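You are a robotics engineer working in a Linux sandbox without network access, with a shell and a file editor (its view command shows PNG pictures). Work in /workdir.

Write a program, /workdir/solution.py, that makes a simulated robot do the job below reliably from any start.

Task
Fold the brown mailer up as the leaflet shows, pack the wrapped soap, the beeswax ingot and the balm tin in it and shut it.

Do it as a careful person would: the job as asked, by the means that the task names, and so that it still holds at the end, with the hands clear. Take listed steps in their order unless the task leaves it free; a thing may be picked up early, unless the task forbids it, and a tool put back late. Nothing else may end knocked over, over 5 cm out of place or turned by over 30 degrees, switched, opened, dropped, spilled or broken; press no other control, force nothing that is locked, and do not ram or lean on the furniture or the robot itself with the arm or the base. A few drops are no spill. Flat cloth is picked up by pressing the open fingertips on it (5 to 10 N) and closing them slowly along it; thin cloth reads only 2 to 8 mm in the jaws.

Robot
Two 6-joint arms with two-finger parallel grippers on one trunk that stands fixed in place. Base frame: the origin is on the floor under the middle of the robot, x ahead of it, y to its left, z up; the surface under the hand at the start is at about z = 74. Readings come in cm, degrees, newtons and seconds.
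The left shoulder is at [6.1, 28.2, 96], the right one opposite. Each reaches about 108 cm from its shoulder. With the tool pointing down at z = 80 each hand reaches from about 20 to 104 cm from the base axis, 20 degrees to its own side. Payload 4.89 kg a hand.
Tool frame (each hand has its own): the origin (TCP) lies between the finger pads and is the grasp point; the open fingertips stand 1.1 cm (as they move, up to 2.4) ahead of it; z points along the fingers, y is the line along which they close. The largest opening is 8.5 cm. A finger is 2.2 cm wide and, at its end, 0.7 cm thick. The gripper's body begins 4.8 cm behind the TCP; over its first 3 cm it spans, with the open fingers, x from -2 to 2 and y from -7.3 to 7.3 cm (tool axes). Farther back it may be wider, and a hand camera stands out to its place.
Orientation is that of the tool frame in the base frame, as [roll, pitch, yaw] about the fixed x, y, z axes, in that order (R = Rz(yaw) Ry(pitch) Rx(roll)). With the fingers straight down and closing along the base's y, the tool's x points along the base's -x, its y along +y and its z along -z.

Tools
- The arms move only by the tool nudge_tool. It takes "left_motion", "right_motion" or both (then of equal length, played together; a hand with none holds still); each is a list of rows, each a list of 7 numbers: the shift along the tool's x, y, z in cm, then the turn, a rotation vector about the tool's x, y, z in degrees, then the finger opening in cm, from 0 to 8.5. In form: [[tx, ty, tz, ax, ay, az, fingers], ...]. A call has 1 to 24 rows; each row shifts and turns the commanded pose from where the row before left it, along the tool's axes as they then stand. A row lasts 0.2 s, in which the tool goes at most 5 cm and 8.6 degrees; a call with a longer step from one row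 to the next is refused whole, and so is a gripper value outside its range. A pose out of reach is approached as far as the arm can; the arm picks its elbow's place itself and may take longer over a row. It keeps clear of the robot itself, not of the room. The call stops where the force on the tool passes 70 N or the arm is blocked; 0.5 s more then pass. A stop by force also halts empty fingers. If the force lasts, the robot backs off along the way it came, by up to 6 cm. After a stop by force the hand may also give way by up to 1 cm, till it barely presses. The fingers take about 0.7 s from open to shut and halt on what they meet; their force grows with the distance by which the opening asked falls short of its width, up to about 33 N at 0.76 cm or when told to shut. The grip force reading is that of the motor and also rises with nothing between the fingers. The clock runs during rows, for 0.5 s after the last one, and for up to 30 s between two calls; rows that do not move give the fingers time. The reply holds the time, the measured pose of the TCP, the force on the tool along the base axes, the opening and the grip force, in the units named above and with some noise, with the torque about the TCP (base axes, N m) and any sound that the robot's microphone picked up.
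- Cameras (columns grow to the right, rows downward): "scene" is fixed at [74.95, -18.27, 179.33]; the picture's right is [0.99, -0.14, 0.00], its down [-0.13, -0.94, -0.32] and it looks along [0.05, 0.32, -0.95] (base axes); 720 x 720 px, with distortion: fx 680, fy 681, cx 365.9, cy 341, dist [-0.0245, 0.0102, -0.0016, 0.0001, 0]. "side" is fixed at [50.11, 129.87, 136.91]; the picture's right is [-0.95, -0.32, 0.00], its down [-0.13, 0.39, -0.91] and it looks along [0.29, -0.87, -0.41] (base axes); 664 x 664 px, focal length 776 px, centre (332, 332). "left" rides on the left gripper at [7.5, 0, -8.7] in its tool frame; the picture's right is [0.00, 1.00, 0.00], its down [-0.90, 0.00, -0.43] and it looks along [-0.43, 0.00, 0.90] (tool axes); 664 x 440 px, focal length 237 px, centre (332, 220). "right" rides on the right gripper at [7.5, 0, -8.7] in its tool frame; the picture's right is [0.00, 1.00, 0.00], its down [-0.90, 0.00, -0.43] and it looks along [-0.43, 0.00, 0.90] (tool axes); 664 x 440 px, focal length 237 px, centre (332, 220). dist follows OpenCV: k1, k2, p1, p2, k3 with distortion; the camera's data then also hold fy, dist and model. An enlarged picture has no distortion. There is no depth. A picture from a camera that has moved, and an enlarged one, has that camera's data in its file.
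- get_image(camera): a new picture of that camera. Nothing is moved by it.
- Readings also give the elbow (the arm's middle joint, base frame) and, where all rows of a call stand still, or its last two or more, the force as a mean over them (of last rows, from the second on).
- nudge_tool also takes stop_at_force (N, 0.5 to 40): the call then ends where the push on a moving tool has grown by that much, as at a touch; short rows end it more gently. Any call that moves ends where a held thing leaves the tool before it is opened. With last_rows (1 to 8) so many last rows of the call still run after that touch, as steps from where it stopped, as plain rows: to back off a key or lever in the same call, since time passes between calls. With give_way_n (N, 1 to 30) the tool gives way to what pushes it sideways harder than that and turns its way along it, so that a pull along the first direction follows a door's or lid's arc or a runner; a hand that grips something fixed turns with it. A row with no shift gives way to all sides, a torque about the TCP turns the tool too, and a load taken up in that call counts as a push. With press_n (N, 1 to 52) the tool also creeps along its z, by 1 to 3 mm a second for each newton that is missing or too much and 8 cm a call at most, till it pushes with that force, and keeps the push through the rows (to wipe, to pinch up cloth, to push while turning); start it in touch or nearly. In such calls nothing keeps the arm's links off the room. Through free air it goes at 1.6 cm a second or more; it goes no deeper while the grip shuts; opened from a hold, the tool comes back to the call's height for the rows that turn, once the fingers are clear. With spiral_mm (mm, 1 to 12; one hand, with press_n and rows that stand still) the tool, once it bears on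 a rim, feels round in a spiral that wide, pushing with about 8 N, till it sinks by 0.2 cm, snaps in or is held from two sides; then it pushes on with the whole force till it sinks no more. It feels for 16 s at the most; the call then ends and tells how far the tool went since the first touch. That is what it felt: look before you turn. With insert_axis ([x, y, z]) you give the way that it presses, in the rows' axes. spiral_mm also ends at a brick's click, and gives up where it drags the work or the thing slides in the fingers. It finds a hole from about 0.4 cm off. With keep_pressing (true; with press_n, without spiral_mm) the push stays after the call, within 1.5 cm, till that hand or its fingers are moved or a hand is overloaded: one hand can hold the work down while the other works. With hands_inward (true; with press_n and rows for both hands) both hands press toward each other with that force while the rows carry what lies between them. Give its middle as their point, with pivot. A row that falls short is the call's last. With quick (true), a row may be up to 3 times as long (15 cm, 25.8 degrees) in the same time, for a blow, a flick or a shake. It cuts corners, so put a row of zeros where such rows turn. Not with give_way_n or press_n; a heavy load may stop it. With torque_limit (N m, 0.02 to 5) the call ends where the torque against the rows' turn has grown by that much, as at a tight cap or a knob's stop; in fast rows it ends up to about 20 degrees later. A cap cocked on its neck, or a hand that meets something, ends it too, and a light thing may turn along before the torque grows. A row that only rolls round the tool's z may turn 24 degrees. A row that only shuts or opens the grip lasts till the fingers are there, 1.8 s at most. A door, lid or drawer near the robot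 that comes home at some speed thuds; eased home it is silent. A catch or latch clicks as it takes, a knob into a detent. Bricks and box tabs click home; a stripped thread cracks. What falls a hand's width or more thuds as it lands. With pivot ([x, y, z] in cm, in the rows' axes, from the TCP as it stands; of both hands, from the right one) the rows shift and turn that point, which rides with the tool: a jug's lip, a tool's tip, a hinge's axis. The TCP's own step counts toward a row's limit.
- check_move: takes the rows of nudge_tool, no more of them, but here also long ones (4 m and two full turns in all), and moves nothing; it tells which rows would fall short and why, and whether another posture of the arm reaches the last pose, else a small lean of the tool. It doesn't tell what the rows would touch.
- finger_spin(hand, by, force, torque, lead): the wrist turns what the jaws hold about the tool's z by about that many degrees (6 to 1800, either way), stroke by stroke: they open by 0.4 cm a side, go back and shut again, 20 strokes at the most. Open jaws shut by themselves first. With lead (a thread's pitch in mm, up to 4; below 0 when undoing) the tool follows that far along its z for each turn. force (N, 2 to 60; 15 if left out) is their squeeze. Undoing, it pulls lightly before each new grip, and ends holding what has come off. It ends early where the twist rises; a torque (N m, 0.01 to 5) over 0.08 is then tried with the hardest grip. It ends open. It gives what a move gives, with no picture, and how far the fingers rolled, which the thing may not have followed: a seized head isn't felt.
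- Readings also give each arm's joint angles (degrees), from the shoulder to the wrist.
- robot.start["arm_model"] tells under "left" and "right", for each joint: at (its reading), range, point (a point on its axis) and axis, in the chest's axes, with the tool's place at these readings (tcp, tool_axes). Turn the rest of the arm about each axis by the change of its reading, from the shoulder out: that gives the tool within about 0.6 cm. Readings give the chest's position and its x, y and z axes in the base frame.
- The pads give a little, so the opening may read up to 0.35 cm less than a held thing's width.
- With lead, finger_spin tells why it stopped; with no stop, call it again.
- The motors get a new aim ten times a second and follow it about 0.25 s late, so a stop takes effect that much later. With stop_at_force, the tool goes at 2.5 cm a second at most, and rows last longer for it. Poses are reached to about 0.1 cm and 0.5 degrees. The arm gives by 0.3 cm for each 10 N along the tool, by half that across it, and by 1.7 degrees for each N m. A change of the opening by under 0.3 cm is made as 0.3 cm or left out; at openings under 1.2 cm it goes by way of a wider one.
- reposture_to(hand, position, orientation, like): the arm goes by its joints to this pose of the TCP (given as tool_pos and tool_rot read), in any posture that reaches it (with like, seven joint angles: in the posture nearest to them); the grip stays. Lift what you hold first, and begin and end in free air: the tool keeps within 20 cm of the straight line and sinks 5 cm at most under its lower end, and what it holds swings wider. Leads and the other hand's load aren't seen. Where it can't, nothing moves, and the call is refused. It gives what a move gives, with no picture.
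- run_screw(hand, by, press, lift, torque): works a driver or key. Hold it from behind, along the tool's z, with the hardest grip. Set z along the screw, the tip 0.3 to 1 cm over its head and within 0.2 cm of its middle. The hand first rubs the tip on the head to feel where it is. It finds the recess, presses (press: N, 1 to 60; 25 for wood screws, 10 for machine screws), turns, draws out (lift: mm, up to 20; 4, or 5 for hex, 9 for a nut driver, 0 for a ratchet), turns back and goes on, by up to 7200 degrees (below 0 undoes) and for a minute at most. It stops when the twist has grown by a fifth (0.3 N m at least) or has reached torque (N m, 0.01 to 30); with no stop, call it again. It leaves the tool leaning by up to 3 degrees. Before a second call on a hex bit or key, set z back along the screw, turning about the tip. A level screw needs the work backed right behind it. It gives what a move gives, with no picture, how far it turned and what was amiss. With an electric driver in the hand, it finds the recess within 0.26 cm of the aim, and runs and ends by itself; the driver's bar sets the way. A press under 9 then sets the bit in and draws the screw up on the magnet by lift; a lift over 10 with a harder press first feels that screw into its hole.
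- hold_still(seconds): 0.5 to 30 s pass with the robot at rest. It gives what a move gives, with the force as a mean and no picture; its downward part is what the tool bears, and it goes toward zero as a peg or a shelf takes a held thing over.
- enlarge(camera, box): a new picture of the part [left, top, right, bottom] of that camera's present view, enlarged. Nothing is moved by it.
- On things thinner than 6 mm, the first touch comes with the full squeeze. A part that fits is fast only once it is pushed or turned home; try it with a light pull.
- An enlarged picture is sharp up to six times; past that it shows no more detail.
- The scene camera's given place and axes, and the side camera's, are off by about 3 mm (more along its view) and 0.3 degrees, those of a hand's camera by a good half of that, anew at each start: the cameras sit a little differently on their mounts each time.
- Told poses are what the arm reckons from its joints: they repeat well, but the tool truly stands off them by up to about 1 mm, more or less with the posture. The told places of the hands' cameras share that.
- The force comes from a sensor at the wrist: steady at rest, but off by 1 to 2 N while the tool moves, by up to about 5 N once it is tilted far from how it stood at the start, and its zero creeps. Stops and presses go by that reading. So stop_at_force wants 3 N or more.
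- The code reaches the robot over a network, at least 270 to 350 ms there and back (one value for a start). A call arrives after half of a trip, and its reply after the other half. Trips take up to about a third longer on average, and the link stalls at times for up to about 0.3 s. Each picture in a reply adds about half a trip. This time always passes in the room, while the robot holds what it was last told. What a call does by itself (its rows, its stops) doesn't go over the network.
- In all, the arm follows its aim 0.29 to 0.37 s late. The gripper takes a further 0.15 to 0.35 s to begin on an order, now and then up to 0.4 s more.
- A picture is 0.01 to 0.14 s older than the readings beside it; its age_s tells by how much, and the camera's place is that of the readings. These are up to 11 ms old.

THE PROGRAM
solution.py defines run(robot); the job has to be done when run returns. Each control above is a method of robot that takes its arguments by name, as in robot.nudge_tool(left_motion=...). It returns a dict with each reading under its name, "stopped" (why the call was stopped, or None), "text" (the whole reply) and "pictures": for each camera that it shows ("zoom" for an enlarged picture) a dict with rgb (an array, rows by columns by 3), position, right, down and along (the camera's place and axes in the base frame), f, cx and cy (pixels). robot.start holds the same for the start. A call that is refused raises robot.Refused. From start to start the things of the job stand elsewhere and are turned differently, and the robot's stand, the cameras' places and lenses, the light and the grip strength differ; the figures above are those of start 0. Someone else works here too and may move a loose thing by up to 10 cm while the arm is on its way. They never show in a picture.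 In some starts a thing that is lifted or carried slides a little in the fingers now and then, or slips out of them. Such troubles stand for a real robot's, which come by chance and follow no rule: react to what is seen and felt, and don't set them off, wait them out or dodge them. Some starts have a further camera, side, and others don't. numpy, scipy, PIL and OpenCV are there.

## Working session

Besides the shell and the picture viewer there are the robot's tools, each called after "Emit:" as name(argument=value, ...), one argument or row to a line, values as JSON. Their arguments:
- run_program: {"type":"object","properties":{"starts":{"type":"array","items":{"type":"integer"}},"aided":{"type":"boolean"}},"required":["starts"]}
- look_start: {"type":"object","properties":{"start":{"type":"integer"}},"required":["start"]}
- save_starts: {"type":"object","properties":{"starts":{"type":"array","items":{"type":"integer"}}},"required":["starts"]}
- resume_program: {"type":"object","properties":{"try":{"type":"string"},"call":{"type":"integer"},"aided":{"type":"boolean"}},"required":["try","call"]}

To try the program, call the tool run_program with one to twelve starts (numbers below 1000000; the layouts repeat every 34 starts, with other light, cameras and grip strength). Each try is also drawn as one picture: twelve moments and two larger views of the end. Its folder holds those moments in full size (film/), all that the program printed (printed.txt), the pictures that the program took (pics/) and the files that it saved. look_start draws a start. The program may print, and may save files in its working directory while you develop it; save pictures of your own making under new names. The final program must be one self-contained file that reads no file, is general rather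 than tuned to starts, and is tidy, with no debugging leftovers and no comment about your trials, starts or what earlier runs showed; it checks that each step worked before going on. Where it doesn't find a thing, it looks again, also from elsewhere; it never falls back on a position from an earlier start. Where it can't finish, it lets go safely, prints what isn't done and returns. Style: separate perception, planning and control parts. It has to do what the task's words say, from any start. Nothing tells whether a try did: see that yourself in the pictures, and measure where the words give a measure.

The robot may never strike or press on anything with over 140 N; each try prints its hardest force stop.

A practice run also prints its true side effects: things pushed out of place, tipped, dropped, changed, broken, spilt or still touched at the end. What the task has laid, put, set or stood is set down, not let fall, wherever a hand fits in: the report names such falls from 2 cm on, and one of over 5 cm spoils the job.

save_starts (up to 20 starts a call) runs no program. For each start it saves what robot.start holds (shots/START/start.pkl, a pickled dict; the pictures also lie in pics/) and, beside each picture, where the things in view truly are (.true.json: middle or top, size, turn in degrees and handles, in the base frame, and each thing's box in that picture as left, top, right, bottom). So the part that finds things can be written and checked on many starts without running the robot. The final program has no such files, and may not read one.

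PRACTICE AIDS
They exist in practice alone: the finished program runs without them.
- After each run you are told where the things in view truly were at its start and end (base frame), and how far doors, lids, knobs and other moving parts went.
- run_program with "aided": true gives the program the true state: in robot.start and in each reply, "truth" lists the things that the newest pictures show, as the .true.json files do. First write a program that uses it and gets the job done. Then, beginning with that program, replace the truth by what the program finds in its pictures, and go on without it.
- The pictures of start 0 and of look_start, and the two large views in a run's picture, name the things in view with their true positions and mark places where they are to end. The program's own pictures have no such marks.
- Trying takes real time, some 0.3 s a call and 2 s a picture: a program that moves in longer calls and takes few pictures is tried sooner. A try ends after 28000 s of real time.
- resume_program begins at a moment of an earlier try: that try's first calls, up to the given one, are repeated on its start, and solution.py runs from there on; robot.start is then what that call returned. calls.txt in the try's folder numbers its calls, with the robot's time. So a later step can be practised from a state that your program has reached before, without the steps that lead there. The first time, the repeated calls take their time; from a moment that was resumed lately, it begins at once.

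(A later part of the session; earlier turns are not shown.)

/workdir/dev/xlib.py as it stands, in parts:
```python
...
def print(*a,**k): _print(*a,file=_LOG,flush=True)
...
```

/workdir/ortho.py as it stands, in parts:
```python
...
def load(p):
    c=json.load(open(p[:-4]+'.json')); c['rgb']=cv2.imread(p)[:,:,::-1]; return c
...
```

View /workdir/pics/m.png

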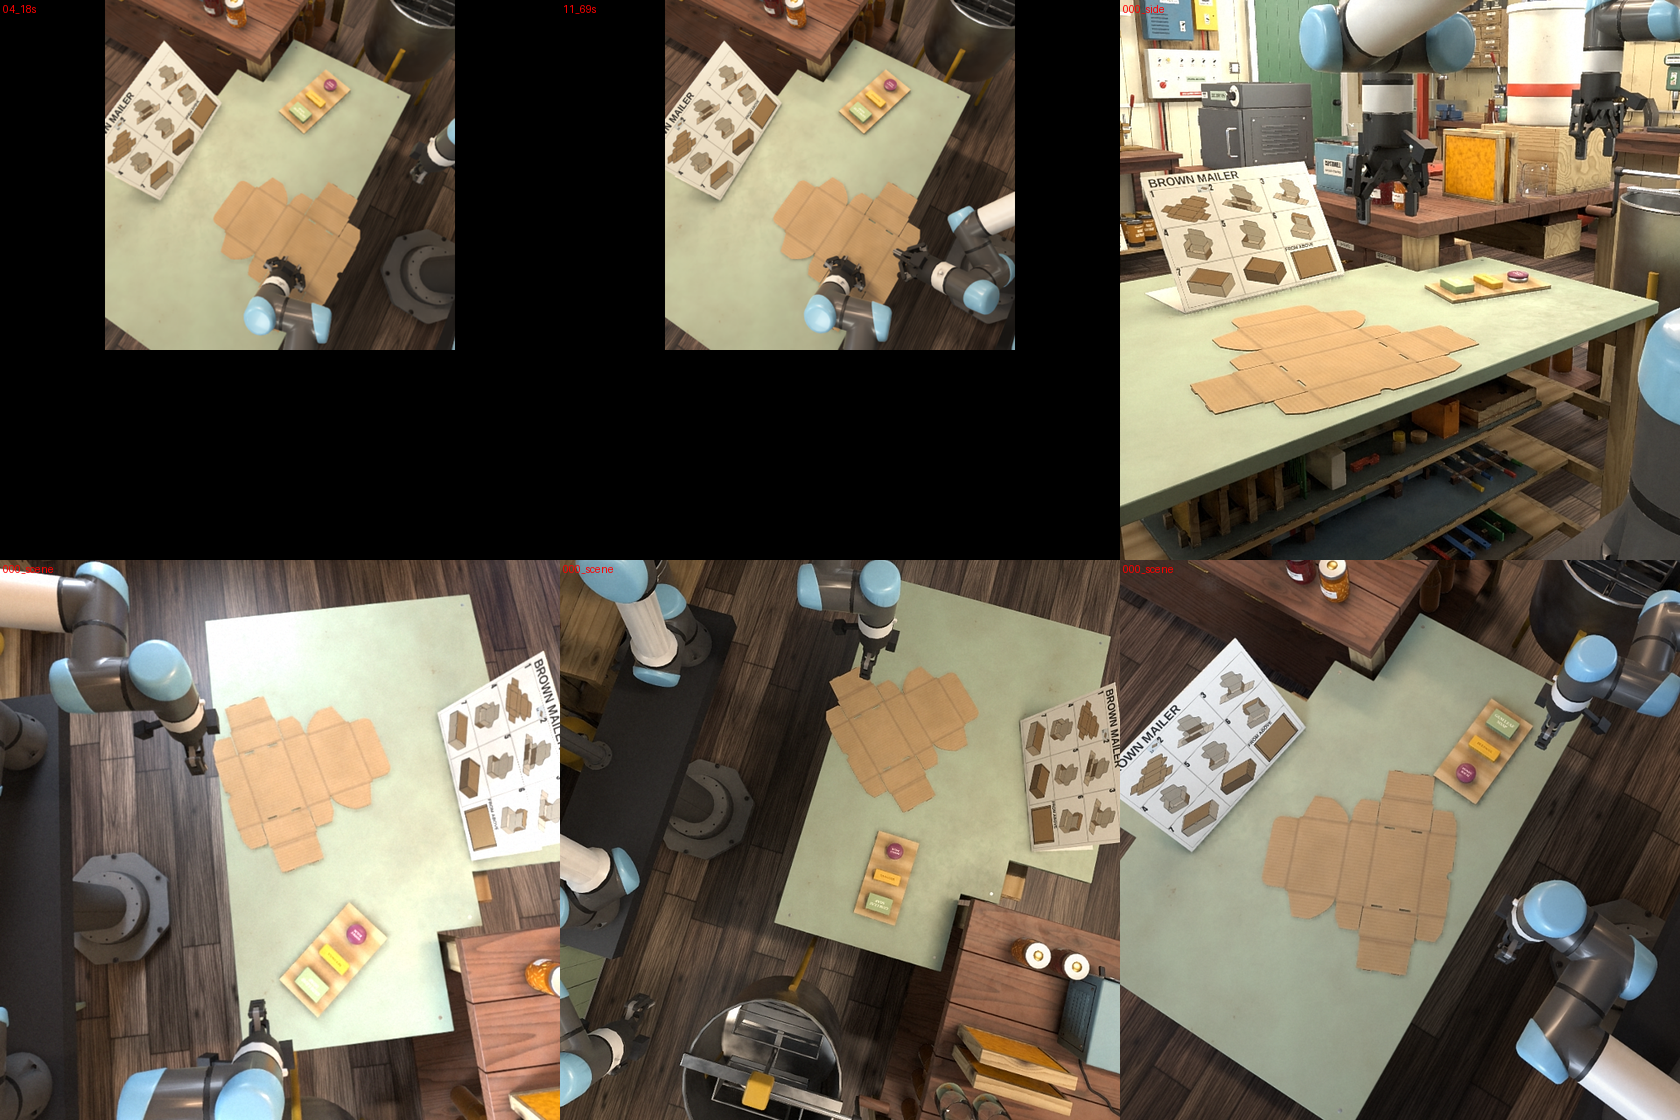

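```bash
cd /workdir; ls; ls dev runs pics; cat dev/xlib.py; cat dev/e5.py
```

```text
dev
geo.py
lay.py
lg
mont.py
ortho.py
pics
runs
shots
solution.py
start0
dev:
e1.py
e2.py
e3.py
e4.py
e5.py
xlib.py

pics:
lay.png
leaf.png
m.png
m0.png
m1.png
m2.png
ortho.png

runs:
003_start3
004_start33
005_start33
006_start21
006_start30
006_start33
006_start5
007_start21
007_start30
007_start33
007_start5
008_start33
import numpy as np, time, json
from scipy.spatial.transform import Rotation as Rot
np.set_printoptions(precision=2, suppress=True, linewidth=200)
def unit(v):
    v=np.asarray(v,float); return v/np.linalg.norm(v)
def rot(axis,deg): return Rot.from_rotvec(unit(axis)*np.radians(deg)).as_matrix()
def axes(z,y):
    z=unit(z); y=np.asarray(y,float); y=unit(y-z*(y@z)); return np.column_stack([np.cross(y,z),y,z])
def tip(g):
    y=3.7-(8.54-g)/2
    return 1.1+np.sqrt(5.749**2-y*y)-4.4
_LOG=open('log.txt','w')
_print=print
def print(*a,**k): _print(*a,file=_LOG,flush=True)
class X:
    def __init__(s,robot):
        s.r=robot; s.last=robot.start; s.T={}; s.cmd={}; s.n=0
        for h in ('left','right'): s.sync(h); s.cmd[h][2]=min(8.5,max(0,s.last[h+'_finger_gap']))
        s.note(robot.start)
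    def meas(s,h):
        return np.array(s.last[h+'_tool_pos'],float),Rot.from_euler('xyz',s.last[h+'_tool_rot'],degrees=True).as_matrix()
    def sync(s,h):
        p,R=s.meas(h); g=s.cmd[h][2] if h in s.cmd else 8.5
        s.cmd[h]=[p,R,g]
    def note(s,r):
        s.fresh={}
        for t in r.get('truth') or []:
            s.T[t['name']]=t; s.fresh[t['name']]=t
    def F(s,h): return np.array(s.last[h+'_contact_force'])
    def frame(s):
        m=s.T['brown mailer']; ref={'':(0,0),' front wall':(0,-6.4),' back wall':(0,6.4),' left outer wall':(-10.32,0),' right outer wall':(10.32,0)}
        A=[];Q=[]
        for k,v in ref.items():
            t=s.fresh.get('brown mailer'+k)
            if t: A.append(v); Q.append((t.get('pivot') or t['centre'])[:2])
        yaw=m['yaw']; o=np.array(m['centre'][:2])
        if len(A)>=3:
            A=np.array(A)@[1,1j]; Q=np.array(Q)@[1,1j]; r=((Q-Q.mean())*np.conj(A-A.mean())).sum(); y2=np.degrees(np.angle(r))
            yaw=yaw+np.clip((y2-yaw+180)%360-180,-0.5,0.5); c=Q.mean()-np.exp(1j*np.radians(yaw))*A.mean(); o=np.array([c.real,c.imag])
        s.o=np.array([o[0],o[1],74.0]); s.B=rot([0,0,1],yaw); s.yaw=yaw; print('frame',s.o,round(yaw,2))
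    def setframe(s,x,y,yaw):
        s.o=np.array([x,y,74.0]); s.B=rot([0,0,1],yaw); s.yaw=yaw
    def press(s,h,P,n,z=1.5):
        s.go(**{h:[P(z)]},quiet=True); s.go(**{h:[P(-0.5)]},v=0.25,stop_at_force=5,tag='touch')
        s.go(**{h:[s.cmd[h]]*3},press_n=n,keep_pressing=True,tag='press')
    def W(s,p): return s.o+s.B@np.asarray(p,float)
    def L(s,p): return s.B.T@(np.asarray(p,float)-s.o)
    def pose(s,tp,R,g=0.0,off=(0,0,0)):
        """tool pose whose fingertip point (offset off in tool axes) is at tp; blank frame"""
        Rw=s.B@R
        return [s.W(tp)-Rw@(np.array(off,float)+[0,0,tip(g)]),Rw,g]
    def look(s,cam='scene',box=None,tag=''):
        r=s.r.get_image(camera=cam) if box is None else s.r.enlarge(camera=cam,box=[int(b) for b in box])
        s.n+=1; s.note(r); 
        a={k[13:]:v['now'] for k,v in s.fresh.items() if 'now' in v}
        m=s.fresh.get('brown mailer')
        print(f'[{s.n}] LOOK {tag} t={s.last["clock"]}',m and (m['centre'],m['yaw'],m['tilt']),{k:v for k,v in a.items() if abs(v)>0.5},flush=True)
        return r
    def zoom(s,cam,P,size,tag=''):
        c=s.cams[cam]; d=np.asarray(P)-c['position']; z=d@c['along']
        x=c['f']*(d@c['right'])/z+c['cx']; y=c['f']*(d@c['down'])/z+c['cy']; r=c['f']*size/z/2
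        H,Wd=c['shape']; x=np.clip(x,r,Wd-r); y=np.clip(y,r,H-r)
        return s.look(cam,[x-r,y-r,x+r,y+r],tag)
    def getcams(s):
        s.cams={}
        for k in ('scene','side'):
            c=(s.r.start.get('pictures') or {}).get(k) or s.r.get_image(camera=k)['pictures'][k]
            s.cams[k]=dict(c,shape=c['rgb'].shape[:2])
    def go(s,left=None,right=None,v=4.0,w=8.0,tag='',quiet=False,**kw):
        paths={h:p for h,p in (('left',left),('right',right)) if p is not None}
        n=max(len(p) for p in paths.values())
        seq={h:[] for h in paths}; cur={h:s.cmd[h] for h in paths}
        for i in range(n):
            tg={h:paths[h][min(i,len(paths[h])-1)] for h in paths}
            k=1
            for h in paths:
                k=max(k,int(np.ceil(np.linalg.norm(tg[h][0]-cur[h][0])/v-1e-6)),int(np.ceil(np.degrees(Rot.from_matrix(cur[h][1].T@tg[h][1]).magnitude())/w-1e-6)))
            for h in paths:
                rv=Rot.from_matrix(cur[h][1].T@tg[h][1]).as_rotvec()
                for j in range(1,k+1):
                    f=j/k
                    seq[h].append([cur[h][0]+(tg[h][0]-cur[h][0])*f,cur[h][1]@Rot.from_rotvec(rv*f).as_matrix(),cur[h][2]+(tg[h][2]-cur[h][2])*f])
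            cur=tg
        N=len(next(iter(seq.values())))
        for a in range(0,N,24):
            args={}; c0={h:s.cmd[h] for h in paths}
            for h in paths:
                rows=[]; c=s.cmd[h]
                for q in seq[h][a:a+24]:
                    rows.append([float(x) for x in list(c[1].T@(q[0]-c[0]))+list(np.degrees(Rot.from_matrix(c[1].T@q[1]).as_rotvec()))+[q[2]]]); c=q
                args[h+'_motion']=rows; s.cmd[h]=list(c)
            t=time.time()
            r=s.r.nudge_tool(**args,**kw); s.last=r; s.n+=1
            if r.get('truth'): s.note(r)
            if not quiet:
                o=f'[{s.n}] {tag} t={r["clock"]} rt={time.time()-t:.1f} {"TOUCH" if "as much as was asked" in (r["stopped"] or "") else r["stopped"] or ""}'
                for h in paths:
                    p,R=s.meas(h)
                    o+=f' | {h[0]} tip={s.L(p+R[:,2]*tip(r[h+"_finger_gap"]))} err={s.B.T@(p-s.cmd[h][0])} {np.degrees(Rot.from_matrix(R.T@s.cmd[h][1]).magnitude()):.1f}d F={s.B.T@s.F(h)} g={r[h+"_finger_gap"]}'
                extra=[l for l in r['text'].split('\n') if not l.startswith(('left_','right_','clock','chest','stopped')) and 'joints allow' not in l]
                print(o,extra or '',flush=True)
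            if 'press_n' in kw:
                for h in paths: s.sync(h)
            elif r['stopped']:
                for h in paths:
                    p=s.meas(h)[0]; pts=[c0[h]]+seq[h][a:a+24]; best=None
                    for q0,q1 in zip(pts,pts[1:]):
                        d=q1[0]-q0[0]; f=np.clip((p-q0[0])@d/(d@d+1e-12),0,1); e=np.linalg.norm(q0[0]+f*d-p)
                        if best is None or e<best[0]: best=(e,[q0[0]+f*d,q0[1]@Rot.from_rotvec(f*Rot.from_matrix(q0[1].T@q1[1]).as_rotvec()).as_matrix(),q1[2]])
                    s.cmd[h]=best[1]
            if r['stopped']: return r
        return r

    def pt(s,h,off=(0,0,0)):
        p,R=s.meas(h); return s.L(p+R@(np.array(off,float)+[0,0,tip(s.last[h+'_finger_gap'])]))
def S(a): return np.sin(np.radians(a))
def C(a): return np.cos(np.radians(a))
def run(robot):
    x=X(robot); x.getcams(); x.frame()
    D=axes([0,0,-1],[-1,0,0]); up=np.array([0,0,1.])
    x.go(left=[x.pose([0,4,12],D,8.5)],right=[[np.array([48,-5,95.]),axes([0,0,-1],[0,1,0]),0]],tag='up')
    x.press('left',lambda z:x.pose([0,4,z],D,8.5),8)
    z=x.pt('left')[2]
    x.setframe(59.5,28,-90)
    x.go(left=[x.pose([0,4,z],D,8.5)],v=1.0,w=2,press_n=8,tag='drag')
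    x.go(left=[x.pose([0,4,4],D,8.5)],tag='off')
    x.look(); x.frame()
    RL=rot([0,1,0],-35)@axes([0,0,-1],[-1,0,0])
    RL=rot([0,1,0],-30)@axes([0,0,-1],[0,1,0])
    x.go(left=[x.pose([-5,2,6],RL,4)],tag='turn')
    x.press('left',lambda z:x.pose([-5,2,z],RL,4),25)
    phi=45; RR=axes([0,C(phi),-S(phi)],[-1,0,0]); off=(-1.1,0,0); Lp=6.7
    def arc(th,r=5.2):
        e=np.array([0,-C(th),S(th)]); nrm=np.array([0,-S(th),-C(th)]); H=np.array([4,-6.4,0.15])+0.15*nrm
        return x.pose(H+(r*e if th>=phi else Lp*e+(Lp-r)*RR[:,2]),RR,0,off)
    look=lambda tag: x.zoom('side',x.W([0,-4,3]),35,tag)
    x.go(right=[x.pose([4,-20,10],RR,0),x.pose([4,-17,-2],RR,0),arc(-8)],tag='under')
    look('under')
    a=0
    for top in (15,30,60,90,110,130):
        x.go(right=[arc(t) for t in np.linspace(a-8,top,2+int((top-a)/8))]+[arc(top)]*4,tag=f'to {top}')
        look(f'held {top}')
        x.go(right=[arc(t) for t in np.linspace(top,max(top-50,-8),6)]+[arc(max(top-50,-8))]*3,tag='release')
        look('free')
        a=x.T['brown mailer front wall']['now']
    r=robot.hold_still(seconds=20); x.n+=1
    look('20 s later')
```

View /workdir/start0/pics/000_scene.png

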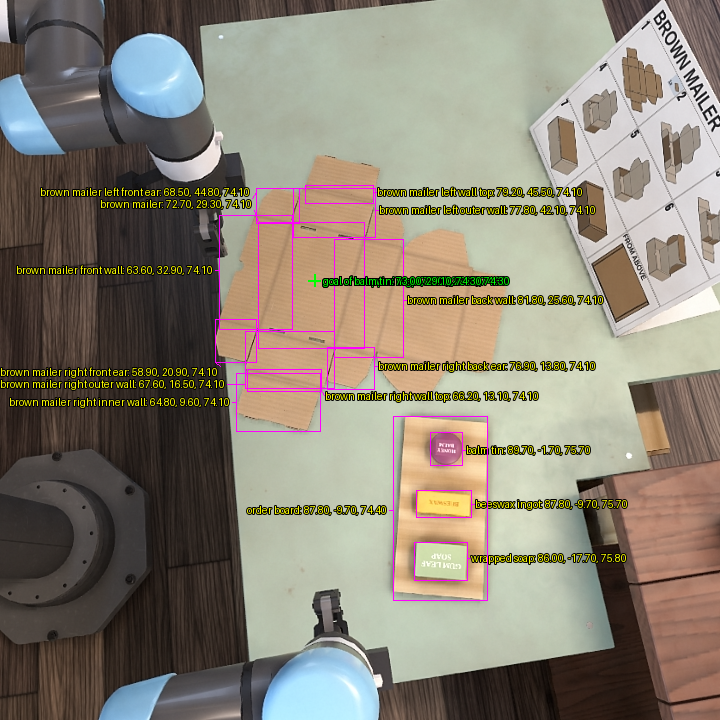

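View /workdir/start0/pics/000_side.png

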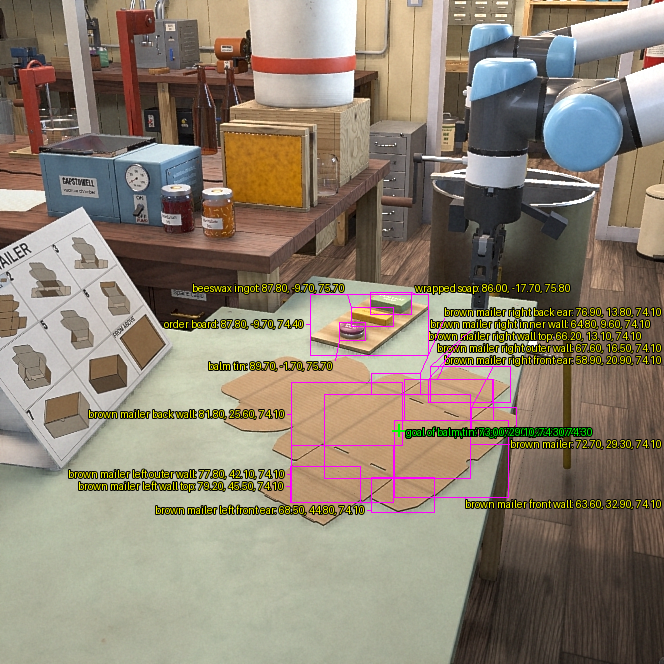

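View /workdir/pics/leaf.png

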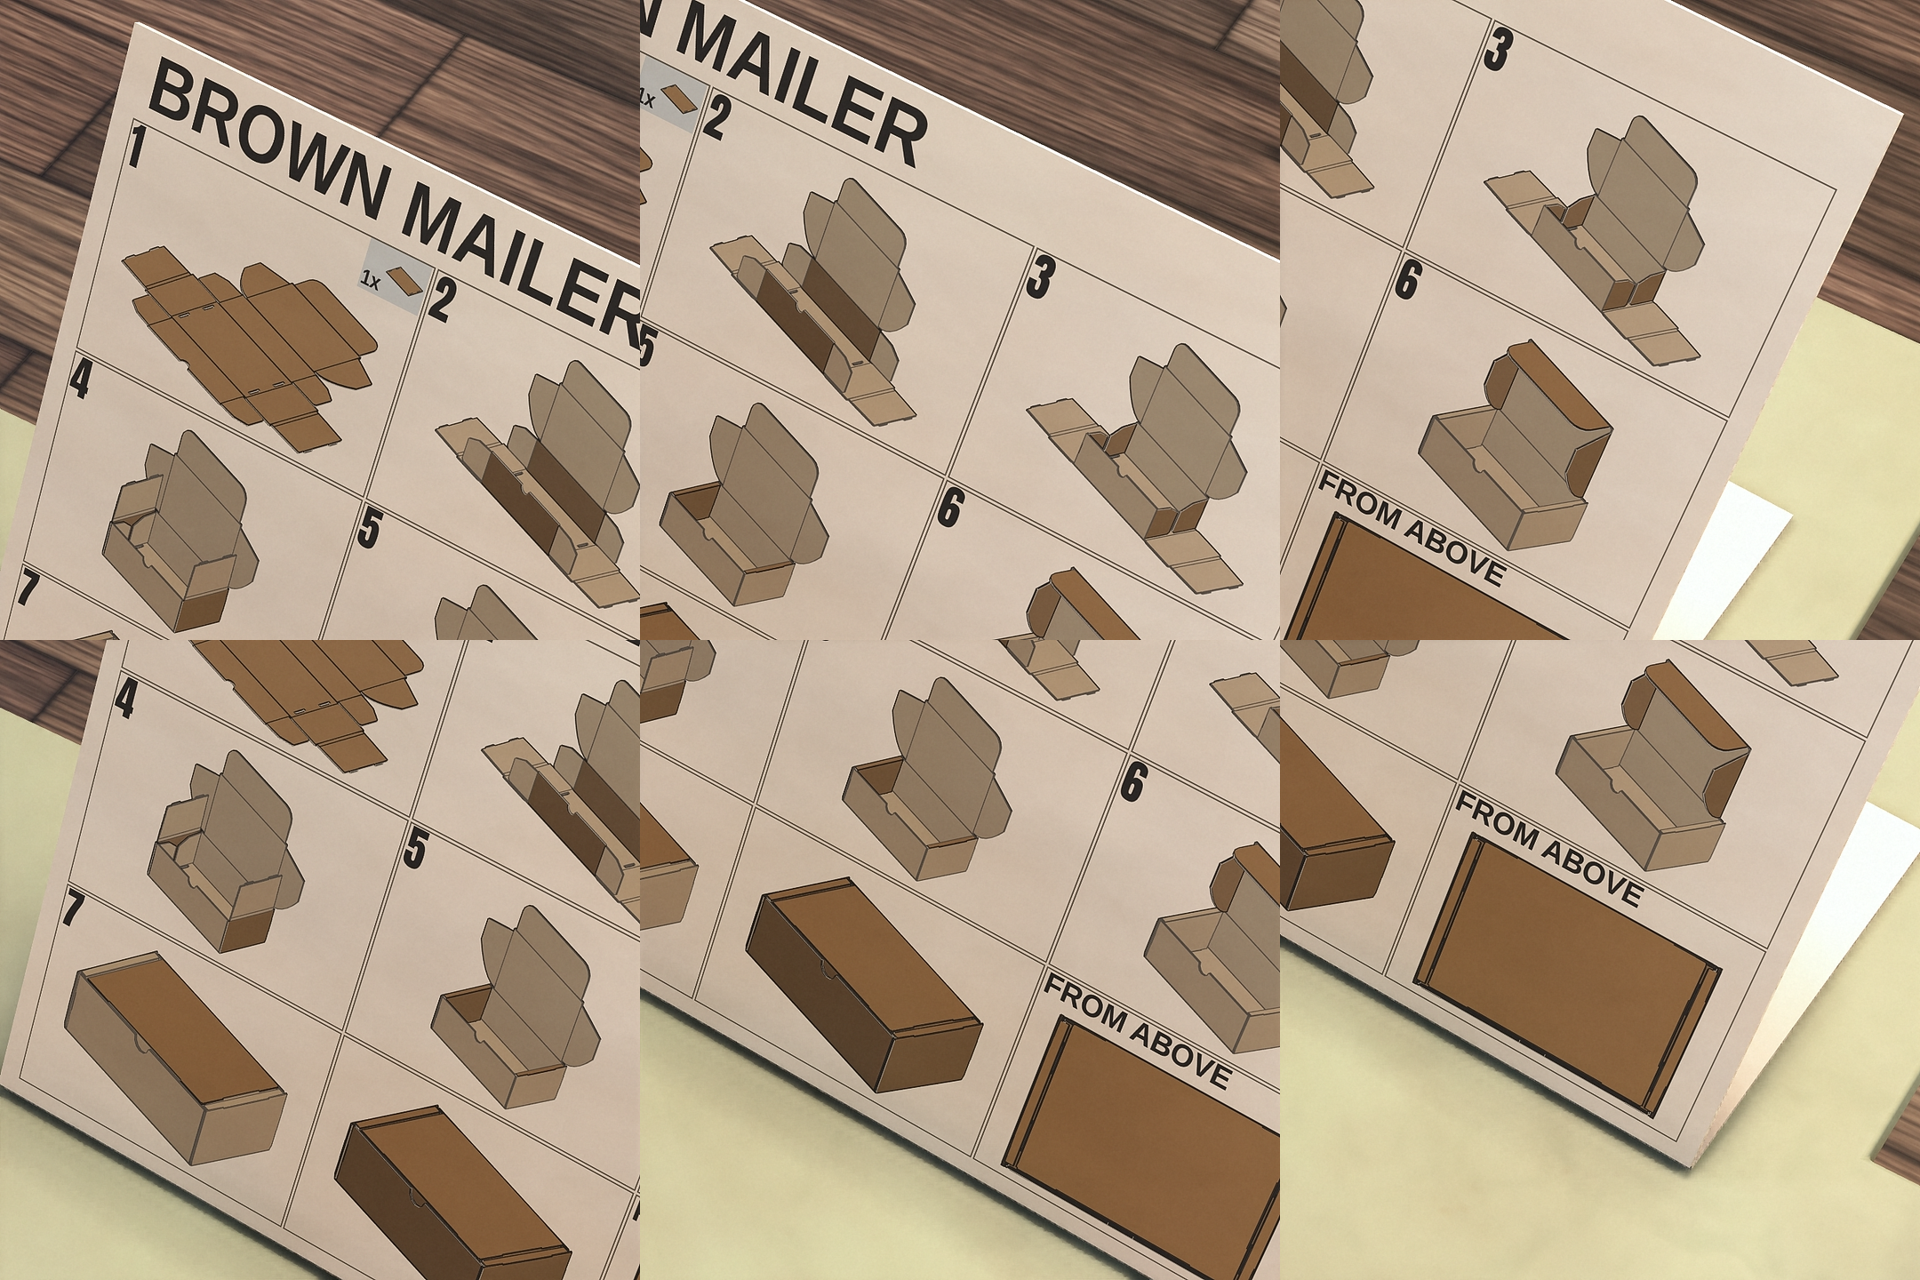

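View /workdir/pics/ortho.png

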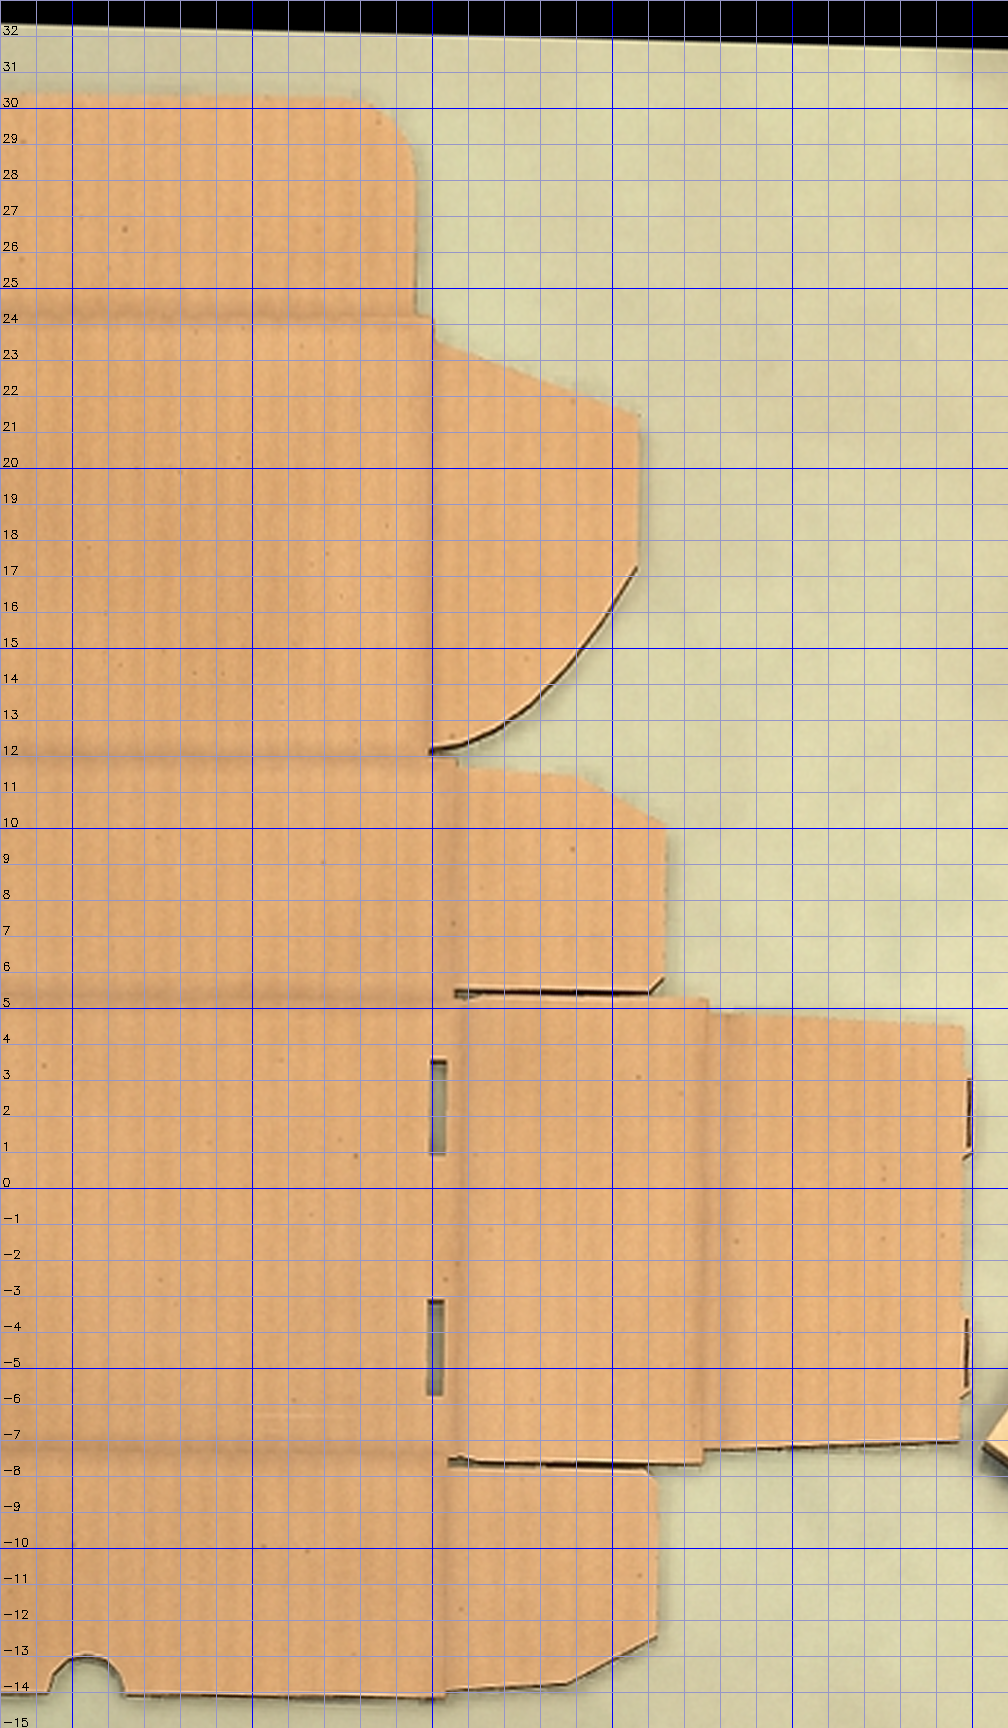

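```bash
cd /workdir; ./lg 008 40 400; ls runs/008_start33 runs/008_start33/*; cat runs/008_start33/calls.txt | cut -c1-200; python3 -c "
import pickle,pprint
s=pickle.load(open('shots/0/start.pkl','rb'))
print(s.keys())
pprint.pprint(s['arm_model'])
"
```

```text
/workdir/runs/008_start33
frame [73.28 28.84 74. ] -96.69
[1] up t=2.4 | l tip=[ 0.05 4.02 12. ] err=[ 0.05 0.01 -0.01] 0.2d F=[0.2 0.83 0.4 ] g=8.51 | r tip=[ 36.52 -21.23 18.6 ] err=[-0.03 -0.08 0.02] 0.3d F=[-0.01 0.1 0.4 ] g=0.0 
[3] touch t=6.2 TOUCH | l tip=[-0.01 4. 0.29] err=[-0.01 -0. 0.78] 0.2d F=[-0.02 1. 1.8 ] g=8.51 
[4] press t=7.8 | l tip=[0.01 4.01 0.29] err=[ 0.01 0.01 -0.02] 0.2d F=[ 0.29 -1.58 8.5 ] g=8.57 
[5] drag t=11.5 | l tip=[-0.01 4.22 0.32] err=[-0.01 0.22 0. ] 0.4d F=[-0.7 4.2 6.8] g=8.57 
[6] off t=12.6 | l tip=[-0.05 3.74 3.61] err=[-0.05 -0.26 -0.4 ] 0.2d F=[-0.4 0.7 0.4] g=8.51 
[7] LOOK t=12.6 ([63.9, 28.6, 74.1], -93.0, 0) {}
frame [63.88 28.64 74. ] -93.07
[8] turn t=16.6 | l tip=[-5.02 1.78 5.66] err=[-0.02 -0.23 -0.34] 0.3d F=[-0.01 0.2 -0.2 ] g=4.0 
[10] touch t=19.4 TOUCH | l tip=[-5.02 1.78 0.85] err=[-0.02 -0.23 1.35] 0.4d F=[ 0.23 -0.59 0.9 ] g=4.0 
[11] press t=21.0 | l tip=[-4.93 1.92 0.76] err=[ 0.09 -0.08 -0.1 ] 0.4d F=[-8.35 -2.95 20.4 ] g=4.2 
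[12] under t=23.4 stopped in row 9 (right hand): the arm was blocked; the commanded pose is now the measured one | r tip=[ 12.53 -18.23 12.34] err=[ 8.52 -5.08 15.45] 12.8d F=[-0.5 -0.03 0.8 ] g=0.0 ['right hand out of reach, approached as far as the arm can: row 9 (row 9: the arm would meet the other arm; short by 2.4 cm and 3.0 degrees)', 'the right upper arm leant on something, up to 60 N', 'st
[13] LOOK under t=23.4 ([63.9, 28.5, 74.1], -93.0, 0) {}
[14] to 15 t=25.1 stopped in row 3 (right hand): the arm was blocked; the commanded pose is now the measured one | r tip=[ 11.61 -17.58 10.73] err=[ 7.59 -4.57 11.15] 11.8d F=[ 0.12 -0.29 1.2 ] g=0.0 ['the right upper arm leant on something, up to 55 N', 'hardest press of base, trunk or arm so far: 37 N', 'stops so far: 2']
[15] LOOK held 15 t=25.1 ([63.9, 28.5, 74.2], -93.0, 0) {}
[16] release t=26.8 stopped in row 3 (right hand): the arm was blocked; the commanded pose is now the measured one | r tip=[ 11.03 -17.09 9.74] err=[ 7.01 -3.99 12.81] 11.2d F=[ 0.25 -0.89 0.2 ] g=0.0 ['the right upper arm leant on something, up to 52 N', 'hardest press of base, trunk or arm so far: 49 N', 'stops so far: 3']
[17] LOOK free t=26.8 ([63.9, 28.6, 74.1], -93.0, 0) {}
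[18] to 30 t=28.4 stopped in row 2 (right hand): the arm was blocked (upper arm on something outside); the commanded pose is now the measured one | r tip=[ 10.72 -16.73 9.18] err=[ 6.7 -4.39 7.94] 10.7d F=[ 0.01 -0.1 0.9 ] g=0.0 ['the right upper arm leant on something, up to 55 N', 'hardest press of base, trunk or arm so far: 52 N', 'stops so far: 4']
[19] LOOK held 30 t=28.4 ([63.9, 28.6, 74.1], -93.0, 0) {}
[20] release t=30.1 stopped in row 2 (right hand): the arm was blocked; the commanded pose is now the measured one | r tip=[ 10.11 -16.13 8.5 ] err=[ 6.08 -3.08 11.54] 9.9d F=[ 0.52 -0.27 0.9 ] g=0.0 ['the right upper arm leant on something, up to 69 N', 'hardest press of base, trunk or arm so far: 65 N', 'stops so far: 5']
[21] LOOK free t=30.1 ([63.9, 28.6, 74.1], -93.0, 0) {}
[22] to 60 t=31.6 stopped in row 2 (right hand): the arm was blocked (upper arm on something outside); the commanded pose is now the measured one | r tip=[ 9.99 -15.84 8.22] err=[ 5.97 -5.63 4.68] 9.4d F=[ 0.64 -0.67 0.7 ] g=0.0 ['the right upper arm leant on something, up to 61 N', 'hardest press of base, trunk or arm so far: 65 N', 'stops so far: 6']
[23] LOOK held 60 t=31.6 ([63.9, 28.6, 74.1], -93.0, 0) {}
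[24] release t=33.3 stopped in row 2 (right hand): the arm was blocked (upper arm on something outside); the commanded pose is now the measured one | r tip=[ 9.64 -15.28 7.9 ] err=[ 5.61 -2.25 8.82] 9.1d F=[ 0.03 -0.6 0.6 ] g=0.0 ['the right upper arm leant on something, up to 65 N', 'hardest press of base, trunk or arm so far: 65 N', 'stops so far: 7']
[25] LOOK free t=33.3 ([63.9, 28.6, 74.1], -93.0, 0) {}
[26] to 90 t=34.9 stopped in row 2 (right hand): the arm was blocked; the commanded pose is now the measured one | r tip=[ 9.32 -14.94 7.25] err=[ 5.29 -7.34 2.92] 8.5d F=[-0.06 -0.7 0.6 ] g=0.0 ['the right upper arm leant on something, up to 68 N', 'hardest press of base, trunk or arm so far: 65 N', 'stops so far: 8']
[27] LOOK held 90 t=34.9 ([63.9, 28.6, 74.1], -93.0, 0) {}
[28] release t=36.6 stopped in row 2 (right hand): the arm was blocked; the commanded pose is now the measured one | r tip=[ 8.97 -14.08 7.05] err=[ 4.93 -2.48 4.77] 8.1d F=[-0.37 -0.62 1.2 ] g=0.0 ['the right upper arm leant on something, up to 63 N', 'hardest press of base, trunk or arm so far: 65 N', 'stops so far: 9']
[29] LOOK free t=36.6 ([63.9, 28.6, 74.1], -93.0, 0) {}
[30] to 110 t=38.2 stopped in row 2 (right hand): the arm was blocked; the commanded pose is now the measured one | r tip=[ 8.8 -13.95 6.43] err=[ 4.76 -8.16 2.34] 8.0d F=[ 0.24 -0.79 1.8 ] g=0.0 ['the right upper arm leant on something, up to 55 N', 'hardest press of base, trunk or arm so far: 65 N', 'stops so far: 10']
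[31] LOOK held 110 t=38.2 ([63.9, 28.6, 74.1], -93.0, 0) {}
[32] release t=41.8 | r tip=[ 4.72 -9.24 3.44] err=[ 0.67 0.72 -0.31] 2.0d F=[-0.28 -0.42 1.2 ] g=0.0 ['the right upper arm leant on something, up to 43 N', 'hardest press of base, trunk or arm so far: 65 N', 'stops so far: 10']
[33] LOOK free t=41.8 ([63.9, 28.6, 74.1], -93.0, 0) {}
[34] to 130 t=43.4 stopped in row 2 (right hand): the arm was blocked; the commanded pose is now the measured one | r tip=[ 4.78 -9.35 2.91] err=[ 0.74 -5.35 -0.49] 2.0d F=[-0.14 -1.11 1.2 ] g=0.0 ['the right upper arm leant on something, up to 69 N', 'hardest press of base, trunk or arm so far: 67 N', 'stops so far: 11']
[35] LOOK held 130 t=43.4 ([63.9, 28.6, 74.1], -93.0, 0) {}
[36] release t=46.8 | r tip=[ 4.87 -7.45 4.08] err=[ 0.82 0.83 -0.34] 1.9d F=[ 0.24 -0.79 0.3 ] g=0.0 ['the right upper arm leant on something, up to 63 N', 'hardest press of base, trunk or arm so far: 67 N', 'stops so far: 11']
[37] LOOK free t=46.8 ([63.9, 28.6, 74.1], -93.0, 0) {}
[39] LOOK 20 s later t=46.8 ([63.9, 28.6, 74.1], -93.0, 0) {}
runs/008_start33/calls.txt
runs/008_start33/film.png
runs/008_start33/log.txt
runs/008_start33/printed.txt
runs/008_start33/solution.py

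runs/008_start33:
calls.txt
film
film.png
log.txt
pics
printed.txt
solution.py

runs/008_start33/film:
00_0s.png
01_6s.png
02_12s.png
03_13s.png
04_18s.png
05_23s.png
06_29s.png
07_35s.png
08_42s.png
09_47s.png
10_68s.png
11_69s.png

runs/008_start33/pics:
000_left.json
000_left.png
000_right.json
000_right.png
000_scene.json
000_scene.png
000_side.json
000_side.png
009_scene.json
009_scene.png
017_zoom.json
017_zoom.png
019_zoom.json
019_zoom.png
021_zoom.json
021_zoom.png
023_zoom.json
023_zoom.png
026_zoom.json
026_zoom.png
028_zoom.json
028_zoom.png
030_zoom.json
030_zoom.png
033_zoom.json
033_zoom.png
035_zoom.json
035_zoom.png
037_zoom.json
037_zoom.png
040_zoom.json
040_zoom.png
042_zoom.json
042_zoom.png
044_zoom.json
044_zoom.png
048_zoom.json
048_zoom.png
1 2.4 s nudge_tool
2 4.0 s nudge_tool
3 6.2 s nudge_tool
4 7.8 s nudge_tool
5 11.5 s nudge_tool
6 12.6 s nudge_tool
7 12.9 s get_image
8 16.6 s nudge_tool
9 18.0 s nudge_tool
10 19.4 s nudge_tool
11 21.0 s nudge_tool
12 23.4 s nudge_tool
13 23.7 s enlarge
14 25.1 s nudge_tool
15 25.4 s enlarge
16 26.8 s nudge_tool
17 27.1 s enlarge
18 28.4 s nudge_tool
19 28.7 s enlarge
20 30.1 s nudge_tool
21 30.4 s enlarge
22 31.6 s nudge_tool
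23 31.9 s enlarge
24 33.3 s nudge_tool
25 33.6 s enlarge
26 34.9 s nudge_tool
27 35.2 s enlarge
28 36.6 s nudge_tool
29 36.9 s enlarge
30 38.2 s nudge_tool
31 38.5 s enlarge
32 41.8 s nudge_tool
33 42.1 s enlarge
34 43.4 s nudge_tool
35 43.7 s enlarge
36 46.8 s nudge_tool
37 47.1 s enlarge
38 68.0 s hold_still
39 68.3 s enlarge
dict_keys(['stopped', 'text', 'clock', 'left_tool_pos', 'left_tool_rot', 'left_contact_force', 'left_ft_torque', 'left_finger_gap', 'left_gripper_force', 'left_joint angles', 'left_elbow', 'right_tool_pos', 'right_tool_rot', 'right_contact_force', 'right_ft_torque', 'right_finger_gap', 'right_gripper_force', 'right_joint angles', 'right_elbow', 'chest position', 'chest axes', 'pictures', 'arm_model'])
{'left': {'at': [-0.57, 12.15, 0.0, 99.66, 111.73, 90.02, -0.53],
          'axis': [[0.0, 0.0, -1.0],
                   [-0.0099, 1.0, 0.0],
                   [0.0, 0.0, 0.0],
                   [-0.0099, 1.0, 0.0],
                   [0.0099, -1.0, 0.0],
                   [1.0, 0.0099, -0.0015],
                   [0.0015, -0.0003, 1.0]],
          'point': [[6.0, 42.0, 0.0],
                    [6.14, 28.2, 0.0],
                    [6.14, 28.2, 0.0],
                    [14.95, 41.39, 41.55],
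                    [51.35, 41.75, 26.98],
                    [51.47, 29.05, 26.98],
                    [61.46, 29.15, 16.97]],
          'range': [[-170.0, 170.0],
                    [-95.0, 112.0],
                    [0.0, 0.0],
                    [2.0, 164.0],
                    [-66.0, 273.0],
                    [-170.0, 170.0],
                    [-175.0, 175.0]],
          'slides': [False, False, False, False, False, False, False],
          'tcp': [61.44, 29.16, 2.76],
          'tool_axes': [[-1.0, -0.0006, 0.0015],
                        [-0.0006, 1.0, 0.0003],
                        [-0.0015, 0.0003, -1.0]]},
 'right': {'at': [2.03, 24.18, 0.0, 81.13, 105.35, 90.03, 1.94],
           'axis': [[0.0, 0.0, 1.0],
                    [-0.0354, 0.9994, 0.0],
                    [0.0, 0.0, 0.0],
                    [-0.0354, 0.9994, 0.0],
                    [0.0354, -0.9994, 0.0],
                    [-0.9994, -0.0354, -0.0009],
                    [0.0009, -0.0005, -1.0]],
           'point': [[6.0, -42.0, 0.0],
                     [5.51, -28.21, 0.0],
                     [5.51, -28.21, 0.0],
                     [23.37, -40.68, 38.77],
                     [61.16, -39.34, 28.43],
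                     [60.71, -26.65, 28.43],
                     [70.71, -26.3, 18.44]],
           'range': [[-170.0, 170.0],
                     [-95.0, 112.0],
                     [0.0, 0.0],
                     [2.0, 164.0],
                     [-66.0, 273.0],
                     [-170.0, 170.0],
                     [-175.0, 175.0]],
           'slides': [False, False, False, False, False, False, False],
           'tcp': [70.72, -26.31, 4.23],
           'tool_axes': [[-1.0, -0.0017, -0.0009],
                         [-0.0017, 1.0, -0.0005],
                         [0.0009, -0.0005, -1.0]]}}
```

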